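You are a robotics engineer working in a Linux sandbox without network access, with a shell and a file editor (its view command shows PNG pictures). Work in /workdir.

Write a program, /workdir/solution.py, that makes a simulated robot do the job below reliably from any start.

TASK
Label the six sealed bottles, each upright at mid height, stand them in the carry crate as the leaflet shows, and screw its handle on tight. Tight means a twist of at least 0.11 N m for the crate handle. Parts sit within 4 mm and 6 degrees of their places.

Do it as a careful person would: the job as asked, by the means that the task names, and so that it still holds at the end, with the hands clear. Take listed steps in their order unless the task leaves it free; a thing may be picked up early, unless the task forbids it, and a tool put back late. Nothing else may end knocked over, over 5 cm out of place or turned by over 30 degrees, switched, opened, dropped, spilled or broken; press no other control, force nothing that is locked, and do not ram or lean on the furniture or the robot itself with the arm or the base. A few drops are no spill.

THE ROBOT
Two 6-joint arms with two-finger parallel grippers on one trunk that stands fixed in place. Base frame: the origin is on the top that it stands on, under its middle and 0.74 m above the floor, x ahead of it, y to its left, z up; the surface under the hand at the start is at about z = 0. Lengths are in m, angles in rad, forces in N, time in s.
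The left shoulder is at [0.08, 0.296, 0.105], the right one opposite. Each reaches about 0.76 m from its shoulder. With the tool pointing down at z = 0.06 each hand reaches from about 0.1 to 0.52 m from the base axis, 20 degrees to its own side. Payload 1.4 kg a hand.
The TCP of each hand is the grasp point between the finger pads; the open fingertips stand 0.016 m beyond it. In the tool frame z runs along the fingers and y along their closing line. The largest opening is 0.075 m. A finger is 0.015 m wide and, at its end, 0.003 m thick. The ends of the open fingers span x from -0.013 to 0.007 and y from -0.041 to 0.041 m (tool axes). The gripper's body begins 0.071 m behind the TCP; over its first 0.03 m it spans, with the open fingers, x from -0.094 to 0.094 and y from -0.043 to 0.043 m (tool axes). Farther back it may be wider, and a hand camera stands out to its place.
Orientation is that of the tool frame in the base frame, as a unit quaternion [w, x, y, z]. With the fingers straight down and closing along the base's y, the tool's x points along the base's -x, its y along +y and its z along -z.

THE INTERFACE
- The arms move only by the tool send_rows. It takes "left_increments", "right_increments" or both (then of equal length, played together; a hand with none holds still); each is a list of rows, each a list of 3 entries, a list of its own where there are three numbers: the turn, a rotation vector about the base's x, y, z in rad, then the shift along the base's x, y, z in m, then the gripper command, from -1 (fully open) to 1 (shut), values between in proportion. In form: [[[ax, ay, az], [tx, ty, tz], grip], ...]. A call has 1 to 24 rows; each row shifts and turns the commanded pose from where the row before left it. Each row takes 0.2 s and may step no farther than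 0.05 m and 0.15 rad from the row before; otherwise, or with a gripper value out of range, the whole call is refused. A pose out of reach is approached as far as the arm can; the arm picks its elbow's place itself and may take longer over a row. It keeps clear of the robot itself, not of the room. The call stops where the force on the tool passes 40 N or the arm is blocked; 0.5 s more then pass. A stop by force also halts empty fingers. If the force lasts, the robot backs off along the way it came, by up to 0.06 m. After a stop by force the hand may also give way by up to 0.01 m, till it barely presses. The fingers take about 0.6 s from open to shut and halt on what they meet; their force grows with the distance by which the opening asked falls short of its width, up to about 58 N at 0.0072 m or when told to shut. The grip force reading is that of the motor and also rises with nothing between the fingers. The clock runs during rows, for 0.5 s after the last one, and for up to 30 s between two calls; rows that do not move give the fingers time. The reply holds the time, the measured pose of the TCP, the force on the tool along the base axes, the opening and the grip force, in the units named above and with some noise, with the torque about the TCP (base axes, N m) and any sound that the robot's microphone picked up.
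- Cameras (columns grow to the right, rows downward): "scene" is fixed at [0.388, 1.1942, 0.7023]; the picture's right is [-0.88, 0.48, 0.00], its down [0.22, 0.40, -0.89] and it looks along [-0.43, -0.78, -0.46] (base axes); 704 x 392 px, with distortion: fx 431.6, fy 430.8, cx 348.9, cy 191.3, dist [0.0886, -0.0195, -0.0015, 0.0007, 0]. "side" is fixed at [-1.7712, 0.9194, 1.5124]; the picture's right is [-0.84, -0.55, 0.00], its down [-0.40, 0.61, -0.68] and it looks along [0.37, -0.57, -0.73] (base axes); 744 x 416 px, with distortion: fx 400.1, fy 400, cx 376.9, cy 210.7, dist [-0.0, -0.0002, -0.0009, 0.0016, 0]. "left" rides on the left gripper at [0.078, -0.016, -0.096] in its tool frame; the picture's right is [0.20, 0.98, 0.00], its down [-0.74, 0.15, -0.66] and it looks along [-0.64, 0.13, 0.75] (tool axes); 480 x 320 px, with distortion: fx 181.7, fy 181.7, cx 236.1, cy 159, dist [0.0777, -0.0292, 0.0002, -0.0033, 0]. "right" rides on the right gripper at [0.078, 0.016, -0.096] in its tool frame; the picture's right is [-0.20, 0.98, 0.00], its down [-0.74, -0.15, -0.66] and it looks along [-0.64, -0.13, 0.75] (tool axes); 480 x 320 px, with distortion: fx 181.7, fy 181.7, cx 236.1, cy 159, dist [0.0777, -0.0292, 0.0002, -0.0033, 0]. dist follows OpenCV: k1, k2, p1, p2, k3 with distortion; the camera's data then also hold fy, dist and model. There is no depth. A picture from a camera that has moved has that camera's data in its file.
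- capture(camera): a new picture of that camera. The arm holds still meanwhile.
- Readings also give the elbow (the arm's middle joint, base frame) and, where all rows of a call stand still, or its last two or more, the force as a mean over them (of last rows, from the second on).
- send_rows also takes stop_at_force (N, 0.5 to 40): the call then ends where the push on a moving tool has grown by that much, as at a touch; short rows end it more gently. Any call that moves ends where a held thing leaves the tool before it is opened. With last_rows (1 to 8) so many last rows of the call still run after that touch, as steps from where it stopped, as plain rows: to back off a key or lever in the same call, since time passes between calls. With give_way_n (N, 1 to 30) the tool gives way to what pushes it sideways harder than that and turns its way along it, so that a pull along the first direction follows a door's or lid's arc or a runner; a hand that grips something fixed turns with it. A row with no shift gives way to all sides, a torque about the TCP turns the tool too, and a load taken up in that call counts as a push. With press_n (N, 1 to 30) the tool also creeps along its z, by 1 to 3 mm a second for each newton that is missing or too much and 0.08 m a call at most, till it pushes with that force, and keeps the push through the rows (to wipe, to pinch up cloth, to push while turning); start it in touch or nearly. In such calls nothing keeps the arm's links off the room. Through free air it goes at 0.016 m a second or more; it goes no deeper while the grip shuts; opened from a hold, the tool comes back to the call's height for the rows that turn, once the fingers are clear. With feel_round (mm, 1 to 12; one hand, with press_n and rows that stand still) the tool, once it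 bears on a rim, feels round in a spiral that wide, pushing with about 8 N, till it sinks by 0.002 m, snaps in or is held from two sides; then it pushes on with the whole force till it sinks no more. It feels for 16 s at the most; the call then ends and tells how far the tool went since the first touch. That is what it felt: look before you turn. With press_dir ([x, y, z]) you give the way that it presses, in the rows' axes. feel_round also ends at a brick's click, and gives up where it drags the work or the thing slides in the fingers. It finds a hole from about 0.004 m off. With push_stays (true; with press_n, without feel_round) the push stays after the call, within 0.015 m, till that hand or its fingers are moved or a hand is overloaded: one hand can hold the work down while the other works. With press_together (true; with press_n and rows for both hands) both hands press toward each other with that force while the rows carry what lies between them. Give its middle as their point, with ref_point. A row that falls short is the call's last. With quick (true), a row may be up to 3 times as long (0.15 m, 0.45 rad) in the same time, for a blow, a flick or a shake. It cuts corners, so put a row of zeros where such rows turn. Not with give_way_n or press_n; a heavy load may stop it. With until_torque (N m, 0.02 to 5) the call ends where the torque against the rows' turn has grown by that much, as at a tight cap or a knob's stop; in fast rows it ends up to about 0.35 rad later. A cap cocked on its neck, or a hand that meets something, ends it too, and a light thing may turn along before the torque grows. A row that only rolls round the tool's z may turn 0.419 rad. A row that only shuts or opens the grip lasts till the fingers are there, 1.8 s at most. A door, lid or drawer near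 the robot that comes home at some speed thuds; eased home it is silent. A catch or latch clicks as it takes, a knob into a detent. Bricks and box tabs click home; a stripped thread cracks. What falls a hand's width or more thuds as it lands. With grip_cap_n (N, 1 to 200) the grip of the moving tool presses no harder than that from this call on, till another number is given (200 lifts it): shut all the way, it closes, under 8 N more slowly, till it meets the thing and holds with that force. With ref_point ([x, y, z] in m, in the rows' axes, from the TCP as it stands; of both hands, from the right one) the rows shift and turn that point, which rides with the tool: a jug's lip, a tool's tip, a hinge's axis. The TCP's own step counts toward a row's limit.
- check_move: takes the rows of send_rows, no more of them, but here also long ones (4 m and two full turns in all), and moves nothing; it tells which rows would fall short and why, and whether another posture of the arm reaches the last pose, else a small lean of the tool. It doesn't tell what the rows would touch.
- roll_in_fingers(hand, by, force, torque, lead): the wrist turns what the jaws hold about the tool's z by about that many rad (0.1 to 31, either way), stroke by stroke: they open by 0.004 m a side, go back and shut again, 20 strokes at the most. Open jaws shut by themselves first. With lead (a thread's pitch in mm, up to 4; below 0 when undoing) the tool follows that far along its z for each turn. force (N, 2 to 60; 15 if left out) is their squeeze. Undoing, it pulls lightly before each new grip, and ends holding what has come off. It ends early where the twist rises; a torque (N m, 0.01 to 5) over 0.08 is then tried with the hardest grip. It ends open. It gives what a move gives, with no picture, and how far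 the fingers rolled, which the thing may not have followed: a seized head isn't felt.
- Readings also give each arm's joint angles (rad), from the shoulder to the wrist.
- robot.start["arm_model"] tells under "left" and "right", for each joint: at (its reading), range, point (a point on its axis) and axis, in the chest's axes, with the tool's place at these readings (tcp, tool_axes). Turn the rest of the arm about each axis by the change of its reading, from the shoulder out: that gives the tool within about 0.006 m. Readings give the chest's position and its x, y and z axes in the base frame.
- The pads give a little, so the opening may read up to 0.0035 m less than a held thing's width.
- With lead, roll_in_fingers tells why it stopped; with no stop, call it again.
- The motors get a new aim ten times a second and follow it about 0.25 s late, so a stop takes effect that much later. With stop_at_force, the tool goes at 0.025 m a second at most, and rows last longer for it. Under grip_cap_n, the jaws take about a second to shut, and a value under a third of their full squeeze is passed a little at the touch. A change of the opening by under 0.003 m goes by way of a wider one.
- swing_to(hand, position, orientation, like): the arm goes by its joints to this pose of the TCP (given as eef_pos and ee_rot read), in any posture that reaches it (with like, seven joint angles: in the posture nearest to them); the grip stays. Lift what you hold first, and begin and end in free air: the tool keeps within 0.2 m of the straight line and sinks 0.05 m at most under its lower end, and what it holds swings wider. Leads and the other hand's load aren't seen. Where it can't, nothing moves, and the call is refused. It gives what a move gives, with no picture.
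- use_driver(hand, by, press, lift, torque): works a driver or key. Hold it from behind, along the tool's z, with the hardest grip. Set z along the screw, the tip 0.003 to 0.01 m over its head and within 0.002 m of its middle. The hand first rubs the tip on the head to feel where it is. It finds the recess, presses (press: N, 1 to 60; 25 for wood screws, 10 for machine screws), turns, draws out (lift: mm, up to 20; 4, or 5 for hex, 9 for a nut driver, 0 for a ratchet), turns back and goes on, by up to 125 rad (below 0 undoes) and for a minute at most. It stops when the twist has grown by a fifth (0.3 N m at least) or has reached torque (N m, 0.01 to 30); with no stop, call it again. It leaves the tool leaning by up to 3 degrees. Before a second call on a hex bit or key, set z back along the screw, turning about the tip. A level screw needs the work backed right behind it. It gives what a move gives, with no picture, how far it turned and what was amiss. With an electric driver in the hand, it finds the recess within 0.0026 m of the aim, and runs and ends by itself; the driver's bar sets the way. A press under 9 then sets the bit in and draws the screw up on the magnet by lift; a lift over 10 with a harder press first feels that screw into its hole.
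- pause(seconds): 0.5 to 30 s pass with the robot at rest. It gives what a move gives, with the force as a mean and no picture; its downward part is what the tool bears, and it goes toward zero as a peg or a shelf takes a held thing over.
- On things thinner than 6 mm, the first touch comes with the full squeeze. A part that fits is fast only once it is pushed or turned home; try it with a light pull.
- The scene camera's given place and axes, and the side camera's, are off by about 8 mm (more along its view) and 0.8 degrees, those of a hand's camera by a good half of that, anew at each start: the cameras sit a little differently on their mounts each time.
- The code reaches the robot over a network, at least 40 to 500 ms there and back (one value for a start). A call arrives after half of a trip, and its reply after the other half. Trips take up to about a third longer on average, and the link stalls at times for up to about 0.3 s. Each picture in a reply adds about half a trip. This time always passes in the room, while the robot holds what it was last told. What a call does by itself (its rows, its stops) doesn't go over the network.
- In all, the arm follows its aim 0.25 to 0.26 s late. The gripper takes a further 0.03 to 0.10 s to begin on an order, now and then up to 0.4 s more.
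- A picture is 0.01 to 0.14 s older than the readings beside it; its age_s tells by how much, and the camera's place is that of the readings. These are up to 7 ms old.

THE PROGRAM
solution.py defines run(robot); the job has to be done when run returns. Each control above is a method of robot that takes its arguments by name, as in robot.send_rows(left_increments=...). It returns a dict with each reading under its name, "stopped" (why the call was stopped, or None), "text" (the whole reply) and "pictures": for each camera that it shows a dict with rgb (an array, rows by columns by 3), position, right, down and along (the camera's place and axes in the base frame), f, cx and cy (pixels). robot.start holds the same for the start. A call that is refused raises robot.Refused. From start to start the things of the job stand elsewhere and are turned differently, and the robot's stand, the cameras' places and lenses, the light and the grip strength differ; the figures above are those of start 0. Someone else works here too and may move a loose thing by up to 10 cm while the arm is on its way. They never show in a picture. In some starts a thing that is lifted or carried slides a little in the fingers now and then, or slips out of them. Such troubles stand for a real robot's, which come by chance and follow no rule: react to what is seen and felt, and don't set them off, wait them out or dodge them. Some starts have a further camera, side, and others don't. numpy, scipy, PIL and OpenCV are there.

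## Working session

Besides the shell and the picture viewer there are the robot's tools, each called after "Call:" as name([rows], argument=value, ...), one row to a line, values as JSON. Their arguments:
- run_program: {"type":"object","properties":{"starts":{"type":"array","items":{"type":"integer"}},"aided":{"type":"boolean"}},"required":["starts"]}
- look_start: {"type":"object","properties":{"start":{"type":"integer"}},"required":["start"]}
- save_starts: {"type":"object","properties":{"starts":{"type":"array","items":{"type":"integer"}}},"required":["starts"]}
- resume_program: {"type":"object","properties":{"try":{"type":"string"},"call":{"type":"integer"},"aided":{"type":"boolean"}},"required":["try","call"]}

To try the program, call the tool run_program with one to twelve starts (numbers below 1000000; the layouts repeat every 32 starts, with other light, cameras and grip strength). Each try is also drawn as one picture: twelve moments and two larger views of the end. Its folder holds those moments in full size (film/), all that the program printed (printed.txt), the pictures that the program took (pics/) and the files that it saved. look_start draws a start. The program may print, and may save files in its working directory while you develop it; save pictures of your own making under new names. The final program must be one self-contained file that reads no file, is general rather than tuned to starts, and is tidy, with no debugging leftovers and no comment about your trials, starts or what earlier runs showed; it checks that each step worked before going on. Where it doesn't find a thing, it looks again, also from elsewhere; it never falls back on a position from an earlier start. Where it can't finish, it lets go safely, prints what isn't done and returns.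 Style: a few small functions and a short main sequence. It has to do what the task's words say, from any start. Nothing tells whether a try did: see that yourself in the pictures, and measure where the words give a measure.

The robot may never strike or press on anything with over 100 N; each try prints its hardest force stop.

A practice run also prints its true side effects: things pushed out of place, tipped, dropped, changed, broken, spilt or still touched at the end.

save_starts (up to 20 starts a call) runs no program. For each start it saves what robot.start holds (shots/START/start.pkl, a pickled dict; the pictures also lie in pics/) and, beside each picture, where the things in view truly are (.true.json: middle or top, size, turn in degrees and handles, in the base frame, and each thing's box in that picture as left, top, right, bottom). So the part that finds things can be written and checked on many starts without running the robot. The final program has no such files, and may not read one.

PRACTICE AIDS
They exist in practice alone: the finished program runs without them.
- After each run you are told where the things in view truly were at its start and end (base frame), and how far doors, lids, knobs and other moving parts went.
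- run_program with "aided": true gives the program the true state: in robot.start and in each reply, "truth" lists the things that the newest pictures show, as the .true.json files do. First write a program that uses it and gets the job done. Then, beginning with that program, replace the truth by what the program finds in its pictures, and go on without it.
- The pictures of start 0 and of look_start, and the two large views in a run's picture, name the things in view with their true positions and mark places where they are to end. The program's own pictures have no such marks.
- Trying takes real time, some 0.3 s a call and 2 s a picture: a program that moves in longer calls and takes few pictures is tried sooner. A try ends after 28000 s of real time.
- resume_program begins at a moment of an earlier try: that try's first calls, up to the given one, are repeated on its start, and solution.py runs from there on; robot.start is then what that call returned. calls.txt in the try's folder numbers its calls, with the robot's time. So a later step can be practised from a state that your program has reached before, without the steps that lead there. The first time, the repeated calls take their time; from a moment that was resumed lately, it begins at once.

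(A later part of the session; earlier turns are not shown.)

```bash
cd /workdir; ls; wc -l src/*; cat dev/rs.sh; cat solution.py | head -30
```

```text
dev
pics
runs
shots
solution.py
src
src_bak_038
src_bak_042
src_bak_043
start0
tmp
   161 src/a_base.py
   148 src/b_shapes.py
   260 src/c_vision.py
   204 src/d_search.py
   291 src/e_motion.py
   276 src/f_survey.py
   230 src/g_bottles.py
   128 src/h_labels.py
   134 src/i_fallen.py
    75 src/j_steps.py
   131 src/k_crate.py
   211 src/l_handle.py
    74 src/m_main.py
  2323 total
#!/bin/bash
# rs.sh [try call [body]]
if [ -z "$1" ]; then A=""; else A=",harness.${3:-steps},('$1',$2)"; fi
printf "import sys; sys.path.insert(0,'/workdir/dev')\nimport harness\ndef run(robot): harness.main(robot$A)\n" > /workdir/solution.py
cd /workdir/dev; python -c "import harness"
import sys; sys.path.insert(0,'/workdir/dev')
import harness,probe
def run(robot): harness.main(robot,probe.body)
```

```bash
cd /workdir/src; cat a_base.py b_shapes.py c_vision.py
```

```text
"""Label six bottles, stand them in the carry crate and screw its handle on.

The left arm does the job and looks with its own camera. Poses are 4 x 4
matrices in the base frame; lengths are in m and angles in rad.
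"""
from itertools import combinations, islice, product
from types import SimpleNamespace as Plan

import cv2
import numpy as np
from scipy.spatial.transform import Rotation

DEG = np.pi / 180
MM = 0.001


class Setback(Exception):
    """A step did not work; the table has to be looked at again."""


# ---------------------------------------------------------------- geometry

def turn(axis, angle):
    """Rotation about x, y or z (0, 1, 2) as a pose; angle may be an array."""
    j, k = (axis + 1) % 3, (axis + 2) % 3
    T = np.zeros(np.shape(angle) + (4, 4))
    T[..., axis, axis] = T[..., 3, 3] = 1
    T[..., j, j] = T[..., k, k] = np.cos(angle)
    T[..., k, j], T[..., j, k] = np.sin(angle), -np.sin(angle)
    return T


def shift(x=0.0, y=0.0, z=0.0):
    T = np.eye(4)
    T[:3, 3] = x, y, z
    return T


def twist(v):
    """Pose from a shift and a rotation vector."""
    T = shift(*v[:3])
    T[:3, :3] = cv2.Rodrigues(np.array(v[3:6], float))[0]
    return T


def inv(T):
    return np.linalg.inv(T)


def apply(T, points):
    return np.asarray(points) @ T[:3, :3].T + T[:3, 3]


def unit(v):
    return v / (np.linalg.norm(v, axis=-1, keepdims=True) + 1e-12)


def wrap(angle):
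    return (angle + np.pi) % (2 * np.pi) - np.pi


def heading(v):
    return np.arctan2(v[1], v[0])


def on_table(x, y, yaw=0.0):
    return shift(x, y) @ turn(2, yaw)


def about(point, T):
    """The move T with point as its origin."""
    return shift(*point) @ T @ shift(*-point)


def step_between(A, B):
    """Shift and rotation vector, along the base's axes, that take A to B."""
    return B[:3, 3] - A[:3, 3], Rotation.from_matrix(B[:3, :3] @ A[:3, :3].T).as_rotvec()


def least_squares(residuals, x, prior, sigma, scale, rounds=6):
    """One linearised, outlier-proof step of a fit that is tied to a prior."""
    r = residuals(x)
    J = np.array([(residuals(x + 1e-5 * e) - r) / 1e-5 for e in np.eye(len(x))]).T
    d, tie = np.zeros(len(x)), 1 / np.asarray(sigma) ** 2
    for _ in range(rounds):
        weighted = J.T / (1 + ((r + J @ d) / scale) ** 2)
        d = -np.linalg.solve(weighted @ J + np.diag(tie), weighted @ r + (x - prior) * tie)
    return x + d, r + J @ d


# -------------------------------------------------------------- kinematics

SIDE = {"left": 1, "right": -1}
BASE = np.array([0.06, 0.3])
Q_LOW = np.array([-2.583, -1.536, 0.35, -1.536, 0.035, -2.059])
Q_HIGH = np.array([3.019, 2.059, 3.054, 1.536, 3.107, 2.059])
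UPPER, FORE, CRANK, WRIST = 0.264, 0.245, 0.06, 0.074
TCP = shift(0.044, 0, 0.1663)


def link_frames(q, side=1):
    """Frames of upper arm, forearm, wrist and tool; q may hold many postures."""
    q = np.moveaxis(np.asarray(q, float), -1, 0)
    upper = shift(BASE[0], BASE[1] * side, 0.105) @ turn(2, -side * q[0]) @ shift(0.02) @ turn(1, q[1])
    fore = upper @ shift(z=UPPER) @ turn(1, q[2])
    wrist = fore @ shift(-CRANK, 0, FORE) @ turn(1, q[3])
    hand = wrist @ shift(z=WRIST) @ turn(0, -side * q[4]) @ turn(1, q[5]) @ turn(0, side * np.pi / 2)
    return upper, fore, wrist, hand @ TCP


def fk(q, side=1):
    return link_frames(q, side)[-1]


def ik(T, side=1):
    """Joint angles for a tool pose; NaN where the arm is too short."""
    centre = T[:3, 3] - T[:3, :3] @ TCP[:3, 3] - [BASE[0], BASE[1] * side, 0.105]
    M = turn(2, -heading(centre)) @ T @ turn(0, -side * np.pi / 2)
    lean = np.arctan2(-side * M[0, 1], -side * M[2, 1])
    x = np.hypot(*centre[:2]) - 0.02 - WRIST * np.sin(lean)
    z = centre[2] - WRIST * np.cos(lean)
    fore = np.hypot(CRANK, FORE)
    c = (x * x + z * z - UPPER ** 2 - fore ** 2) / (2 * UPPER * fore)
    bend = np.arccos(c) if abs(c) <= 1 else np.nan
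    q2 = np.arctan2(x, z) - np.arctan2(fore * np.sin(bend), UPPER + fore * c)
    q3 = bend + np.arctan2(CRANK, FORE)
    return np.array([-side * heading(centre), q2, q3, wrap(lean - q2 - q3),
                     np.arccos(np.clip(M[1, 1], -1, 1)), np.arctan2(-side * M[1, 0], side * M[1, 2])])


def joint_room(q):
    """Angle left to the nearest joint limit, below zero when out of reach. A stretched elbow needs far more of it."""
    return np.nan_to_num(np.minimum((q - Q_LOW) * [1, 1, 0.16, 1, 1, 1], Q_HIGH - q), nan=-1.0).min(-1)


def tool_pose(point, yaw, pitch=0.0, roll=0.0):
    """Fingers down, facing along yaw, then swung forward by pitch and rolled."""
    return shift(*point) @ turn(2, yaw) @ turn(1, np.pi - pitch) @ turn(2, roll)


def base_error(offsets):
    """Errors of the joint readings turn the tool, but hardly shift it where the readings were zeroed."""
    zeroed = ik(tool_pose([0.38, 0.3, 0.2], 0, 10 * DEG))
    return shift(*(fk(zeroed) - fk(zeroed + offsets))[:3, 3] + [-0.002, 0, 0.003])


def facing(T):
    """The yaw of a tool pose."""
    return heading(T[:3, 1]) - np.pi / 2


def bearing(point):
    return heading(point[:2] - BASE)


def reach(point):
    return np.linalg.norm(point[:2] - BASE)


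def polar(angle, radius, z):
    return np.array([*(BASE + radius * np.array([np.cos(angle), np.sin(angle)])), z])
# ------------------------------------------------------------------ shapes

def patch(x, y):
    """Points that fill a level rectangle given by its spans in mm."""
    return MM * np.array([[u, v, 0] for u in np.arange(x[0], x[1] + 1, 4) for v in np.arange(y[0], y[1] + 1, 4)])


def stroke(a, b, spacing=0.005):
    """Points along an edge, each followed by the edge's direction."""
    a, b = np.array(a, float), np.array(b, float)
    n = max(2, int(np.linalg.norm(b - a) / spacing))
    return np.c_[a + np.outer((np.arange(n) + 0.5) / n, b - a), np.tile(unit(b - a), (n, 1))]


def ring(radius, z, n=32):
    a = np.arange(n) * 2 * np.pi / n
    return np.c_[radius * np.cos(a), radius * np.sin(a), z + 0 * a, -np.sin(a), np.cos(a), 0 * a]


def carried(T, edges):
    return np.c_[apply(T, edges[:, :3]), edges[:, 3:] @ T[:3, :3].T]


class Solid:
    """A box, or a cylinder round the z axis, given by its spans in mm."""

    def __init__(self, x, y, z, is_round=False):
        self.low, self.high = np.sort([x, y, z]).T * MM
        self.is_round = is_round
        corners = [np.where(c, self.high, self.low) for c in np.ndindex(2, 2, 2)]
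        self.box = np.vstack([stroke(a, b) for a, b in combinations(corners, 2)
                              if (a != b).sum() == 1 and np.linalg.norm(a - b) > 0.005])

    def edges(self, eye):
        if not self.is_round:
            return self.box
        r, (z0, z1) = self.high[0], (self.low[2], self.high[2])
        spread = np.arccos(min(1, r / np.hypot(*eye[:2])))
        flanks = [r * np.array([np.cos(a), np.sin(a)]) for a in heading(eye) + np.array([spread, -spread])]
        return np.vstack([ring(r, z0), ring(r, z1)] + [stroke([*f, z0], [*f, z1], 0.004) for f in flanks])

    def core(self):
        """Points well inside the outline, from wherever it is seen."""
        steps = np.array(list(np.ndindex(5, 5, 5))) / 2 - 1
        return (self.high + self.low) / 2 + steps * (self.high - self.low) * (0.25 if self.is_round else 0.45)

    def hides(self, points, eye, grow):
        d = eye - points + 1e-9
        a, b = (self.low - grow - points) / d, (self.high + grow - points) / d
        near, far = np.minimum(a, b).max(1), np.maximum(a, b).min(1)
        if self.is_round:
            p, d = points[:, :2], d[:, :2]
            t = -(p * d).sum(1) / (d * d).sum(1)
            inside = (self.high[0] + grow) ** 2 - ((p + t[:, None] * d) ** 2).sum(1)
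            half = np.sqrt(np.maximum(inside, 0) / (d * d).sum(1))
            near, far = np.maximum(near, t - half), np.minimum(far, t + half)
        return np.minimum(far, 1) > np.maximum(near, 0)

    def distance(self, points):
        out = abs(points - (self.low + self.high) / 2) - (self.high - self.low) / 2
        if self.is_round:
            out = np.stack([np.hypot(points[..., 0], points[..., 1]) - self.high[0], out[..., 2]], -1)
        return np.linalg.norm(np.maximum(out, 0), axis=-1) + np.minimum(out.max(-1), 0)


def cylinder(radius, z):
    return Solid((-radius, radius), (-radius, radius), z, True)


def slab(x, y, z):
    return Solid((-x, x), (-y, y), z)


class Shape:
    """What a thing looks like (solids and further edges; none at the height soft) and the room it takes."""

    def __init__(self, solids, bulk=None, lines=(), soft=None):
        self.solids, self.bulk, self.lines, self.soft = solids, bulk or solids, list(lines), soft
        self.middle = (np.min([s.low for s in self.bulk], 0) + np.max([s.high for s in self.bulk], 0)) / 2

    def edges(self, eye):
        edges = np.vstack([s.edges(eye) for s in self.solids] + self.lines)
        hidden = [s.hides(edges[:, :3], eye, -0.0001) for s in self.solids]
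        return edges[~np.any(hidden + [edges[:, 2] == self.soft], 0)]


class Thing:
    def __init__(self, shape, pose, colour=None):
        self.shape, self.pose, self.colour = shape, pose, colour
        self.labelled = self.spin_known = self.confirmed = False

    @property
    def middle(self):
        return apply(self.pose, self.shape.middle)

    @property
    def upright(self):
        return self.pose[2, 2] > 0.7

    @property
    def place(self):
        return self.pose[:3, 3]

    def point(self, x=0.0, y=0.0, z=0.0):
        return apply(self.pose, [x, y, z])

    def distance(self, points):
        local = apply(inv(self.pose), points)
        return np.min([s.distance(local) for s in self.shape.bulk], 0)

    def hides(self, points, eye):
        back = inv(self.pose)
        return np.any([s.hides(apply(back, points), apply(back, eye), 0.002) for s in self.shape.bulk], 0)


def label_edges():
    """A label is a shell round the y axis with the bottle's radius; its crown is the origin."""
    a = np.linspace(-0.76, 0.76, 12)
    arc = np.c_[0.0252 * np.sin(a), 0 * a, 0.0252 * (np.cos(a) - 1), np.cos(a), 0 * a, -np.sin(a)]
    half = np.vstack([carried(shift(y=-0.02), arc), stroke([0.0185, -0.02, -0.008], [0.0185, 0.02, -0.008], 0.003)])
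    return np.vstack([half, carried(turn(2, np.pi), half)])


def vee_edges(x):
    return np.vstack([stroke([u, 0, 0.0067], [u, y, 0.0285]) for u in (x - 0.006, x + 0.006) for y in (-0.029, 0.029)])


SIGNS = (1, -1)
CAP_HEIGHT, FILLED, LABEL_HEIGHT, BAR = 0.149, 0.112, 0.076, 0.147
SLOTS = [shift(x, y, 0.046) for x in (-0.033, 0.033) for y in (-0.055, 0, 0.055)]
CELLS = [on_table(x, 0.035 * s, s * np.pi / 2) @ shift(z=0.003) for s in SIGNS for x in (-0.056, 0, 0.056)]
BOTTLE = Shape([cylinder(23.6, (2, 115)), cylinder(16.35, (137.4, 156.8))], [cylinder(25, (0, 128)), cylinder(17, (128, 157))],
               soft=115 * MM)
CLOSE_EDGES = np.vstack([stroke([0.0237, -0.009, 0.025], [0.0237, 0.009, 0.025], 0.0013),
                         ring(0.01635, 0.1374, 90), ring(0.01635, 0.1568, 90)])
LABEL = Shape([], [slab(19, 20, (-8, 0))], [label_edges()])
RACK = Shape([slab(60, 88.5, (0, 8))] + [Solid((29 * s, 37 * s), (-81.5, 81.5), (8, 44.5)) for s in SIGNS])
CRADLE = Shape([slab(75, 36, (0, 6)), Solid((-74, -66), (-20, 20), (6, 35))]
               + [Solid((x - 6, x + 6), (29 * s, 33.6 * s), (6, 28.5)) for x in (-50.7, 35) for s in SIGNS],
               [slab(75, 36, (0, 6)), Solid((-74, -44), (-34, 34), (6, 35)), Solid((29, 41), (-34, 34), (6, 30))],
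               [vee_edges(-0.0507), vee_edges(0.035)])
CRATE = Shape([slab(85, 64, (0, 3)), slab(83, 8, (3, 45)), cylinder(4, (45, 62))]
              + [Solid((82.5 * s, 86.3 * s), (-65.7, 65.7), (3, 45)) for s in SIGNS]
              + [Solid((-86.3, 86.3), (62 * s, 65.7 * s), (3, 45)) for s in SIGNS]
              + [Solid((27 * s, 29 * s), (-62, 62), (3, 45)) for s in SIGNS],
              [slab(86.3, 65.7, (0, 45)), cylinder(4, (45, 62))])
HANDLE = Shape([slab(29, 7.5, (138, 156)), cylinder(6.5, (0, 138))])
STAND = Shape([cylinder(30, (0, 9)), cylinder(18, (9, 40))])
# ------------------------------------------------------------------ camera

def camera_pose(right, down, along, position):
    U, _, V = np.linalg.svd(np.array([right, down, along], float).T)
    T = shift(*position)
    T[:3, :3] = U @ V
    return T


MOUNT = camera_pose([0.2025, 0.9793, 0], [-0.7385, 0.1527, -0.6567], [-0.6431, 0.1331, 0.7542],
                    [0.078, -0.0162, -0.0966])
FINGER = np.array([[7.5, 22.3, -50], [7.1, 6.6, -11], [6.9, 2.2, 15],
                   [-6.8, 0, 15.8], [-19.6, 0, 0], [-45.1, 0, -37]]) * MM


def gripper_outline(gap):
    """Edges of the gripper against the background, in tool axes."""
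    def part(a, b):
        return stroke(0.9 * a + 0.1 * b, 0.9 * b + 0.1 * a, 0.0025)
    near, far = (FINGER + [0, gap / 2, 0]) * [1, -1, 1], FINGER + [0, gap / 2, 0]
    edges = [part(np.array([0.6, -4, -68.8]) * MM, np.array([0.6, -26, -68.8]) * MM),
             part(far[0] + [-0.0006, 0, -0.018], far[0] + [-0.0006, 0, -0.005])]
    for a in (0, 1, 3, 4):
        edges += [part(far[a], far[a + 1]), part(near[a + 1], near[a])]
    return np.vstack(edges)


def gripper_parts(gap):
    """Corner points of convex pieces that together cover the gripper."""
    levels = [(-7, 7.5, 2.5, 16), (-28, 7.5, 7, -11), (-55, 8, 23, -50), (-85, 16, 25, -58), (-85, 16, 25, -90)]
    cuts = [np.array([[x, y + gap / 2 / MM, z] for x in (back, front) for y in (0, width)]) * MM
            for back, front, width, z in levels]
    parts = [np.vstack(pair) * [1, s, 1] for pair in zip(cuts, cuts[1:]) for s in SIGNS]
    return parts + [np.array([[x, y, z] for x in (-40, 16) for y in (-45, 45) for z in (-60, -105)]) * MM]


def sample(image, pixels):
    """Image values at an array of pixel positions."""
    flat = pixels.reshape(-1, 2).astype(np.float32)
    padded = np.vstack([flat, np.zeros((-len(flat) % 256 + 256, 2), np.float32)]).reshape(-1, 256, 2)
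    values = cv2.remap(image, padded, None, cv2.INTER_LINEAR, borderMode=cv2.BORDER_REPLICATE)
    return values.reshape(-1, *image.shape[2:])[:len(flat)].reshape(pixels.shape[:-1] + image.shape[2:])


class View:
    """A picture of the hand camera and where it was taken from."""

    def __init__(self, picture, gap, gain=1.0):
        self.rgb, self.gap = np.asarray(picture["rgb"]), gap
        self.balance(gain)
        self.focal = np.array([picture["f"], picture.get("fy", picture["f"])])
        self.centre = np.array([picture["cx"], picture["cy"]])
        self.dist = np.array(picture.get("dist", np.zeros(5)), float)
        self.q = ik(camera_pose(*(picture[k] for k in ("right", "down", "along", "position"))) @ inv(MOUNT))
        self.place(fk(self.q), MOUNT)

    def balance(self, gain):
        self.smooth = cv2.GaussianBlur((self.rgb * gain).astype(np.float32), (0, 0), 0.6)
        self.hues = hue_maps(self.smooth)

    def place(self, tool, mount):
        """Put the camera where the calibration says and mask out the gripper."""
        self.tool, self.pose = tool, tool @ mount
        self.eye, self.back = self.pose[:3, 3], inv(self.pose)
        mask = np.zeros(self.rgb.shape[:2], np.uint8)
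        for part in gripper_parts(self.gap):
            cv2.fillConvexPoly(mask, cv2.convexHull(self.pixels(apply(inv(mount), part)).round().astype(np.int32)), 1)
        mask[[0, -1]] = mask[:, [0, -1]] = 1
        self.clear = 1 - cv2.dilate(mask, np.ones((5, 5))).astype(np.float32)

    def pixels(self, points):
        """Pixels of points given in the camera's axes."""
        xy = points[..., :2] / np.maximum(points[..., 2:], 1e-4)
        xy = xy / np.maximum(1, np.linalg.norm(xy, axis=-1, keepdims=True) / 1.8)
        k1, k2, p1, p2, k3 = self.dist
        r2 = (xy ** 2).sum(-1, keepdims=True)
        skew = 2 * xy.prod(-1, keepdims=True) * [p1, p2] + (r2 + 2 * xy ** 2) * [p2, p1]
        return (xy * (1 + r2 * (k1 + r2 * (k2 + r2 * k3))) + skew) * self.focal + self.centre

    def project(self, points):
        return self.pixels(apply(self.back, points))

    def rays(self, pixels):
        """Directions of pixels in the camera's axes."""
        K = np.vstack([np.c_[np.diag(self.focal), self.centre], [0, 0, 1]])
        xy = cv2.undistortPoints(np.array(pixels, float).reshape(-1, 1, 2), K, self.dist)[:, 0]
        return unit(np.c_[xy, np.ones(len(xy))])

    def shows(self, points, others=()):
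        seen = sample(self.clear, self.project(points)) > 0.9
        for other in others:
            seen &= ~other.hides(points, self.eye)
        return seen

    def normals(self, edges):
        at = self.project(edges[:, :3])
        along = unit(self.project(edges[:, :3] + 1e-4 * edges[:, 3:]) - at)
        return at, along[:, ::-1] * [-1, 1]

    def match(self, edges, span, image=None, least=6.0):
        """The strongest picture edge within span pixels of each model point: place, normal, found."""
        at, normal = self.normals(edges)
        s = np.arange(-span - 1, span + 1.01, 0.5)
        across = at[:, None] + s[:, None] * normal[:, None]
        along = (normal[:, ::-1] * [1, -1])[:, None]
        values = sum(sample(self.smooth if image is None else image, across + k * along) for k in (-1, 0, 1)) / 3
        rise, s = values[:, 2:] - values[:, :-2], s[1:-1]
        strength = np.linalg.norm(rise, axis=2) if rise.ndim == 3 else rise
        k = np.clip(np.argmax(strength * (1 - 0.5 * (s / span) ** 2), 1), 1, len(s) - 2)
        a, b, c = (strength[np.arange(len(k)), k + j] for j in (-1, 0, 1))
        offset = s[k] + 0.5 * np.clip((a - c) / (2 * (a - 2 * b + c) - 1e-9), -1, 1)
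        return at + offset[:, None] * normal, normal, (b > least) & (b >= a) & (b >= c)


# ------------------------------------------------------------- calibration

JOINT_SPREAD = np.array([0.3, 0.3, 1.5, 1.5, 1.5, 2]) * DEG
TABLE_COLOUR = np.array([122, 144, 162])


def white_balance(views):
    """Find the gains that give the table's top its own colour, and put them on the views."""
    gain = TABLE_COLOUR / np.median(np.vstack([view.rgb[view.hues["table"] * view.clear > 0] for view in views]), 0)
    for view in views:
        view.balance(gain)
    return gain


def find_mount(views):
    """Where the camera really sits, from the gripper's outline in the median picture."""
    view = views[0]
    median = np.median([v.smooth.mean(2) for v in views], 0).astype(np.float32)
    outline = gripper_outline(view.gap)
    world = carried(view.pose @ inv(MOUNT), outline)
    normal = view.normals(world)[1]
    moves = (np.array(list(np.ndindex(21, 21, 21))) - 10) * 0.0016
    at = view.pixels(apply(inv(MOUNT), outline[:, :3] - moves[:, None]))
    contrast = np.log((sample(median, at + 2 * normal) + 10) / (sample(median, at - 2 * normal) + 10))
    x = np.r_[moves[np.clip(contrast, -0.5, 0.5).mean(1).argmax()], 0, 0, 0]

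    def mount(x):
        return shift(*(MOUNT[:3, 3] + x[:3])) @ twist(np.r_[0, 0, 0, x[3:]]) @ shift(*-MOUNT[:3, 3]) @ MOUNT

    for span in (5, 3, 2, 2):
        at, normal, ok = view.match(carried(view.pose @ inv(mount(x)), outline), span, median, 3)
        x, _ = least_squares(lambda x: ((view.pixels(apply(inv(mount(x)), outline[:, :3])) - at) * normal).sum(1)[ok],
                             x, 0 * x, [0.008] * 3 + [0.01] * 3, span * 0.3)
    return mount(x)


def features(view):
    """Rays, descriptors and blueness of a view's features, with extra ones on the faint table top."""
    mask = cv2.erode(view.clear.astype(np.uint8), np.ones((9, 9)))
    colour = cv2.GaussianBlur(view.smooth, (0, 0), 1.5)
    blue = (colour[..., 2] > 1.12 * colour[..., 0]) & (colour[..., 2] > 60) & (colour[..., 2] < 235)
    blue = cv2.erode(blue.astype(np.uint8), np.ones((7, 7))) & mask
    grey = cv2.cvtColor(view.rgb, cv2.COLOR_RGB2GRAY)
    points = cv2.SIFT_create(contrastThreshold=0.02).detect(grey, mask - blue)
    points += cv2.SIFT_create(contrastThreshold=0.003).detect(grey, blue)
    points, codes = cv2.SIFT_create().compute(grey, points)
    if len(points) < 3:
        return None
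    at = np.array([p.pt for p in points])
    return view.rays(at), codes, sample(blue, at)


def feature_matches(views):
    """Rows of (view, other view, ray, other ray, on the table) for features that two views share."""
    found, rows = [features(view) for view in views], []
    for i, j in combinations(range(len(views)), 2):
        if found[i] and found[j] and views[i].pose[:3, 2] @ views[j].pose[:3, 2] > 0:
            (rays, codes, blue), (rays2, codes2, blue2) = found[i], found[j]
            rows += [[i, j, *rays[a.queryIdx], *rays2[a.trainIdx], blue[a.queryIdx] & blue2[a.trainIdx]]
                     for a, b in cv2.BFMatcher().knnMatch(codes, codes2, k=2) if a.distance < 0.75 * b.distance]
    return np.array(rows)[::len(rows) // 3000 + 1]


def calibrate(views):
    """Find the camera's mount and the errors of the joint readings; place the views."""
    mount = find_mount(views)
    for view in views:
        view.place(view.tool, mount)
    rows, q = feature_matches(views), np.array([v.q for v in views])

    def tools(x):
        return base_error(x[:6]) @ fk(q + x[:6] + x[6:].reshape(-1, 6))

    def misses(x):
        first, second = (tools(x) @ mount)[rows[:, :2].T.astype(int)]
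        a = np.einsum("nij,nj->ni", first[:, :3, :3], rows[:, 2:5])
        b = np.einsum("nij,nj->ni", second[:, :3, :3], rows[:, 5:8])
        base = second[:, :3, 3] - first[:, :3, 3]
        ta, tb = np.cross(base, a), np.cross(base, b)
        skew = (a * tb).sum(1) / np.sqrt((ta ** 2 + tb ** 2).sum(1) + 1e-12)
        landed = unit(a * (first[:, 2, 3] / np.maximum(-a[:, 2], 0.05))[:, None] - base)
        slide = ((landed - b) * unit(np.cross(tb, b))).sum(1)
        return views[0].focal[0] * np.r_[skew, slide[rows[:, 8] > 0]]

    x = np.zeros(6 + q.size)
    for scale in (6, 4, 2.5, 1.5, 0.8, 0.5):
        x, _ = least_squares(misses, x, 0 * x, np.r_[JOINT_SPREAD, np.full(q.size, 0.003)], scale)
    for view, tool in zip(views, tools(x)):
        view.place(tool, mount)
    return x[:6], mount


# ---------------------------------------------------------------- edge fit

def model_edges(view, parts, pose, others):
    """The edges of parts, given as (shape, place in the model), that a view shows; in the model's axes."""
    placed, shown = [Thing(shape, pose @ T) for shape, T in parts], []
    for thing, (shape, T) in zip(placed, parts):
        edges = carried(T, shape.edges(apply(inv(thing.pose), view.eye)))
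        shown.append(edges[view.shows(apply(pose, edges[:, :3]), [*others, *(t for t in placed if t is not thing)])])
    return np.vstack(shown)


def fit_edges(views, parts, pose_of, x, sigma, spans, others=()):
    """Move a model onto the pictures' edges; pose_of turns the unknowns x into its pose.

    Gives that pose and the share of the edges in view that are there.
    """
    hits = 0.0
    for span in spans:
        pose = pose_of(x)
        shown = [(view, model_edges(view, parts, pose, others)) for view in views]
        found = [(view, edges[:, :3], *view.match(carried(pose, edges), span)) for view, edges in shown if len(edges)]
        if not found:
            break
        ok = np.concatenate([f[-1] for f in found])

        def misses(x):
            T = pose_of(x)
            return np.concatenate([((v.project(apply(T, p)) - at) * n).sum(1) for v, p, at, n, _ in found])[ok]

        x, r = least_squares(misses, x, 0 * x, sigma, max(0.4, span * 0.2))
        hits = (abs(r) < 0.8).sum() / (len(ok) + 10)
    return pose_of(x), hits


def edge_support(view, parts, poses, others, pardon):
    """For each of some similar poses, how strong the picture's edges are along those of a model.

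    Edges out of view count against a pose, less the share to pardon.
    """
    middle = poses[len(poses) // 2]
    edges = model_edges(view, parts, middle, others)
    if not len(edges):
        return np.zeros(len(poses))
    edges = edges[::len(edges) // 150 + 1]
    at = view.project(edges[:, :3] @ np.swapaxes(poses[:, :3, :3], 1, 2) + poses[:, None, :3, 3])
    normal = view.normals(carried(middle, edges))[1]
    rise = np.linalg.norm(sample(view.smooth, at + 1.5 * normal) - sample(view.smooth, at - 1.5 * normal), axis=2)
    seen = sample(view.clear, at)
    return (seen * rise / (rise + 30)).mean(1) / (1 - pardon + pardon * seen.mean(1))


def lattice(*spans):
    """All combinations of values, each given as (first, last, step)."""
    return np.array(list(product(*(np.arange(a, b + step / 2, step) for a, b, step in spans))))
```

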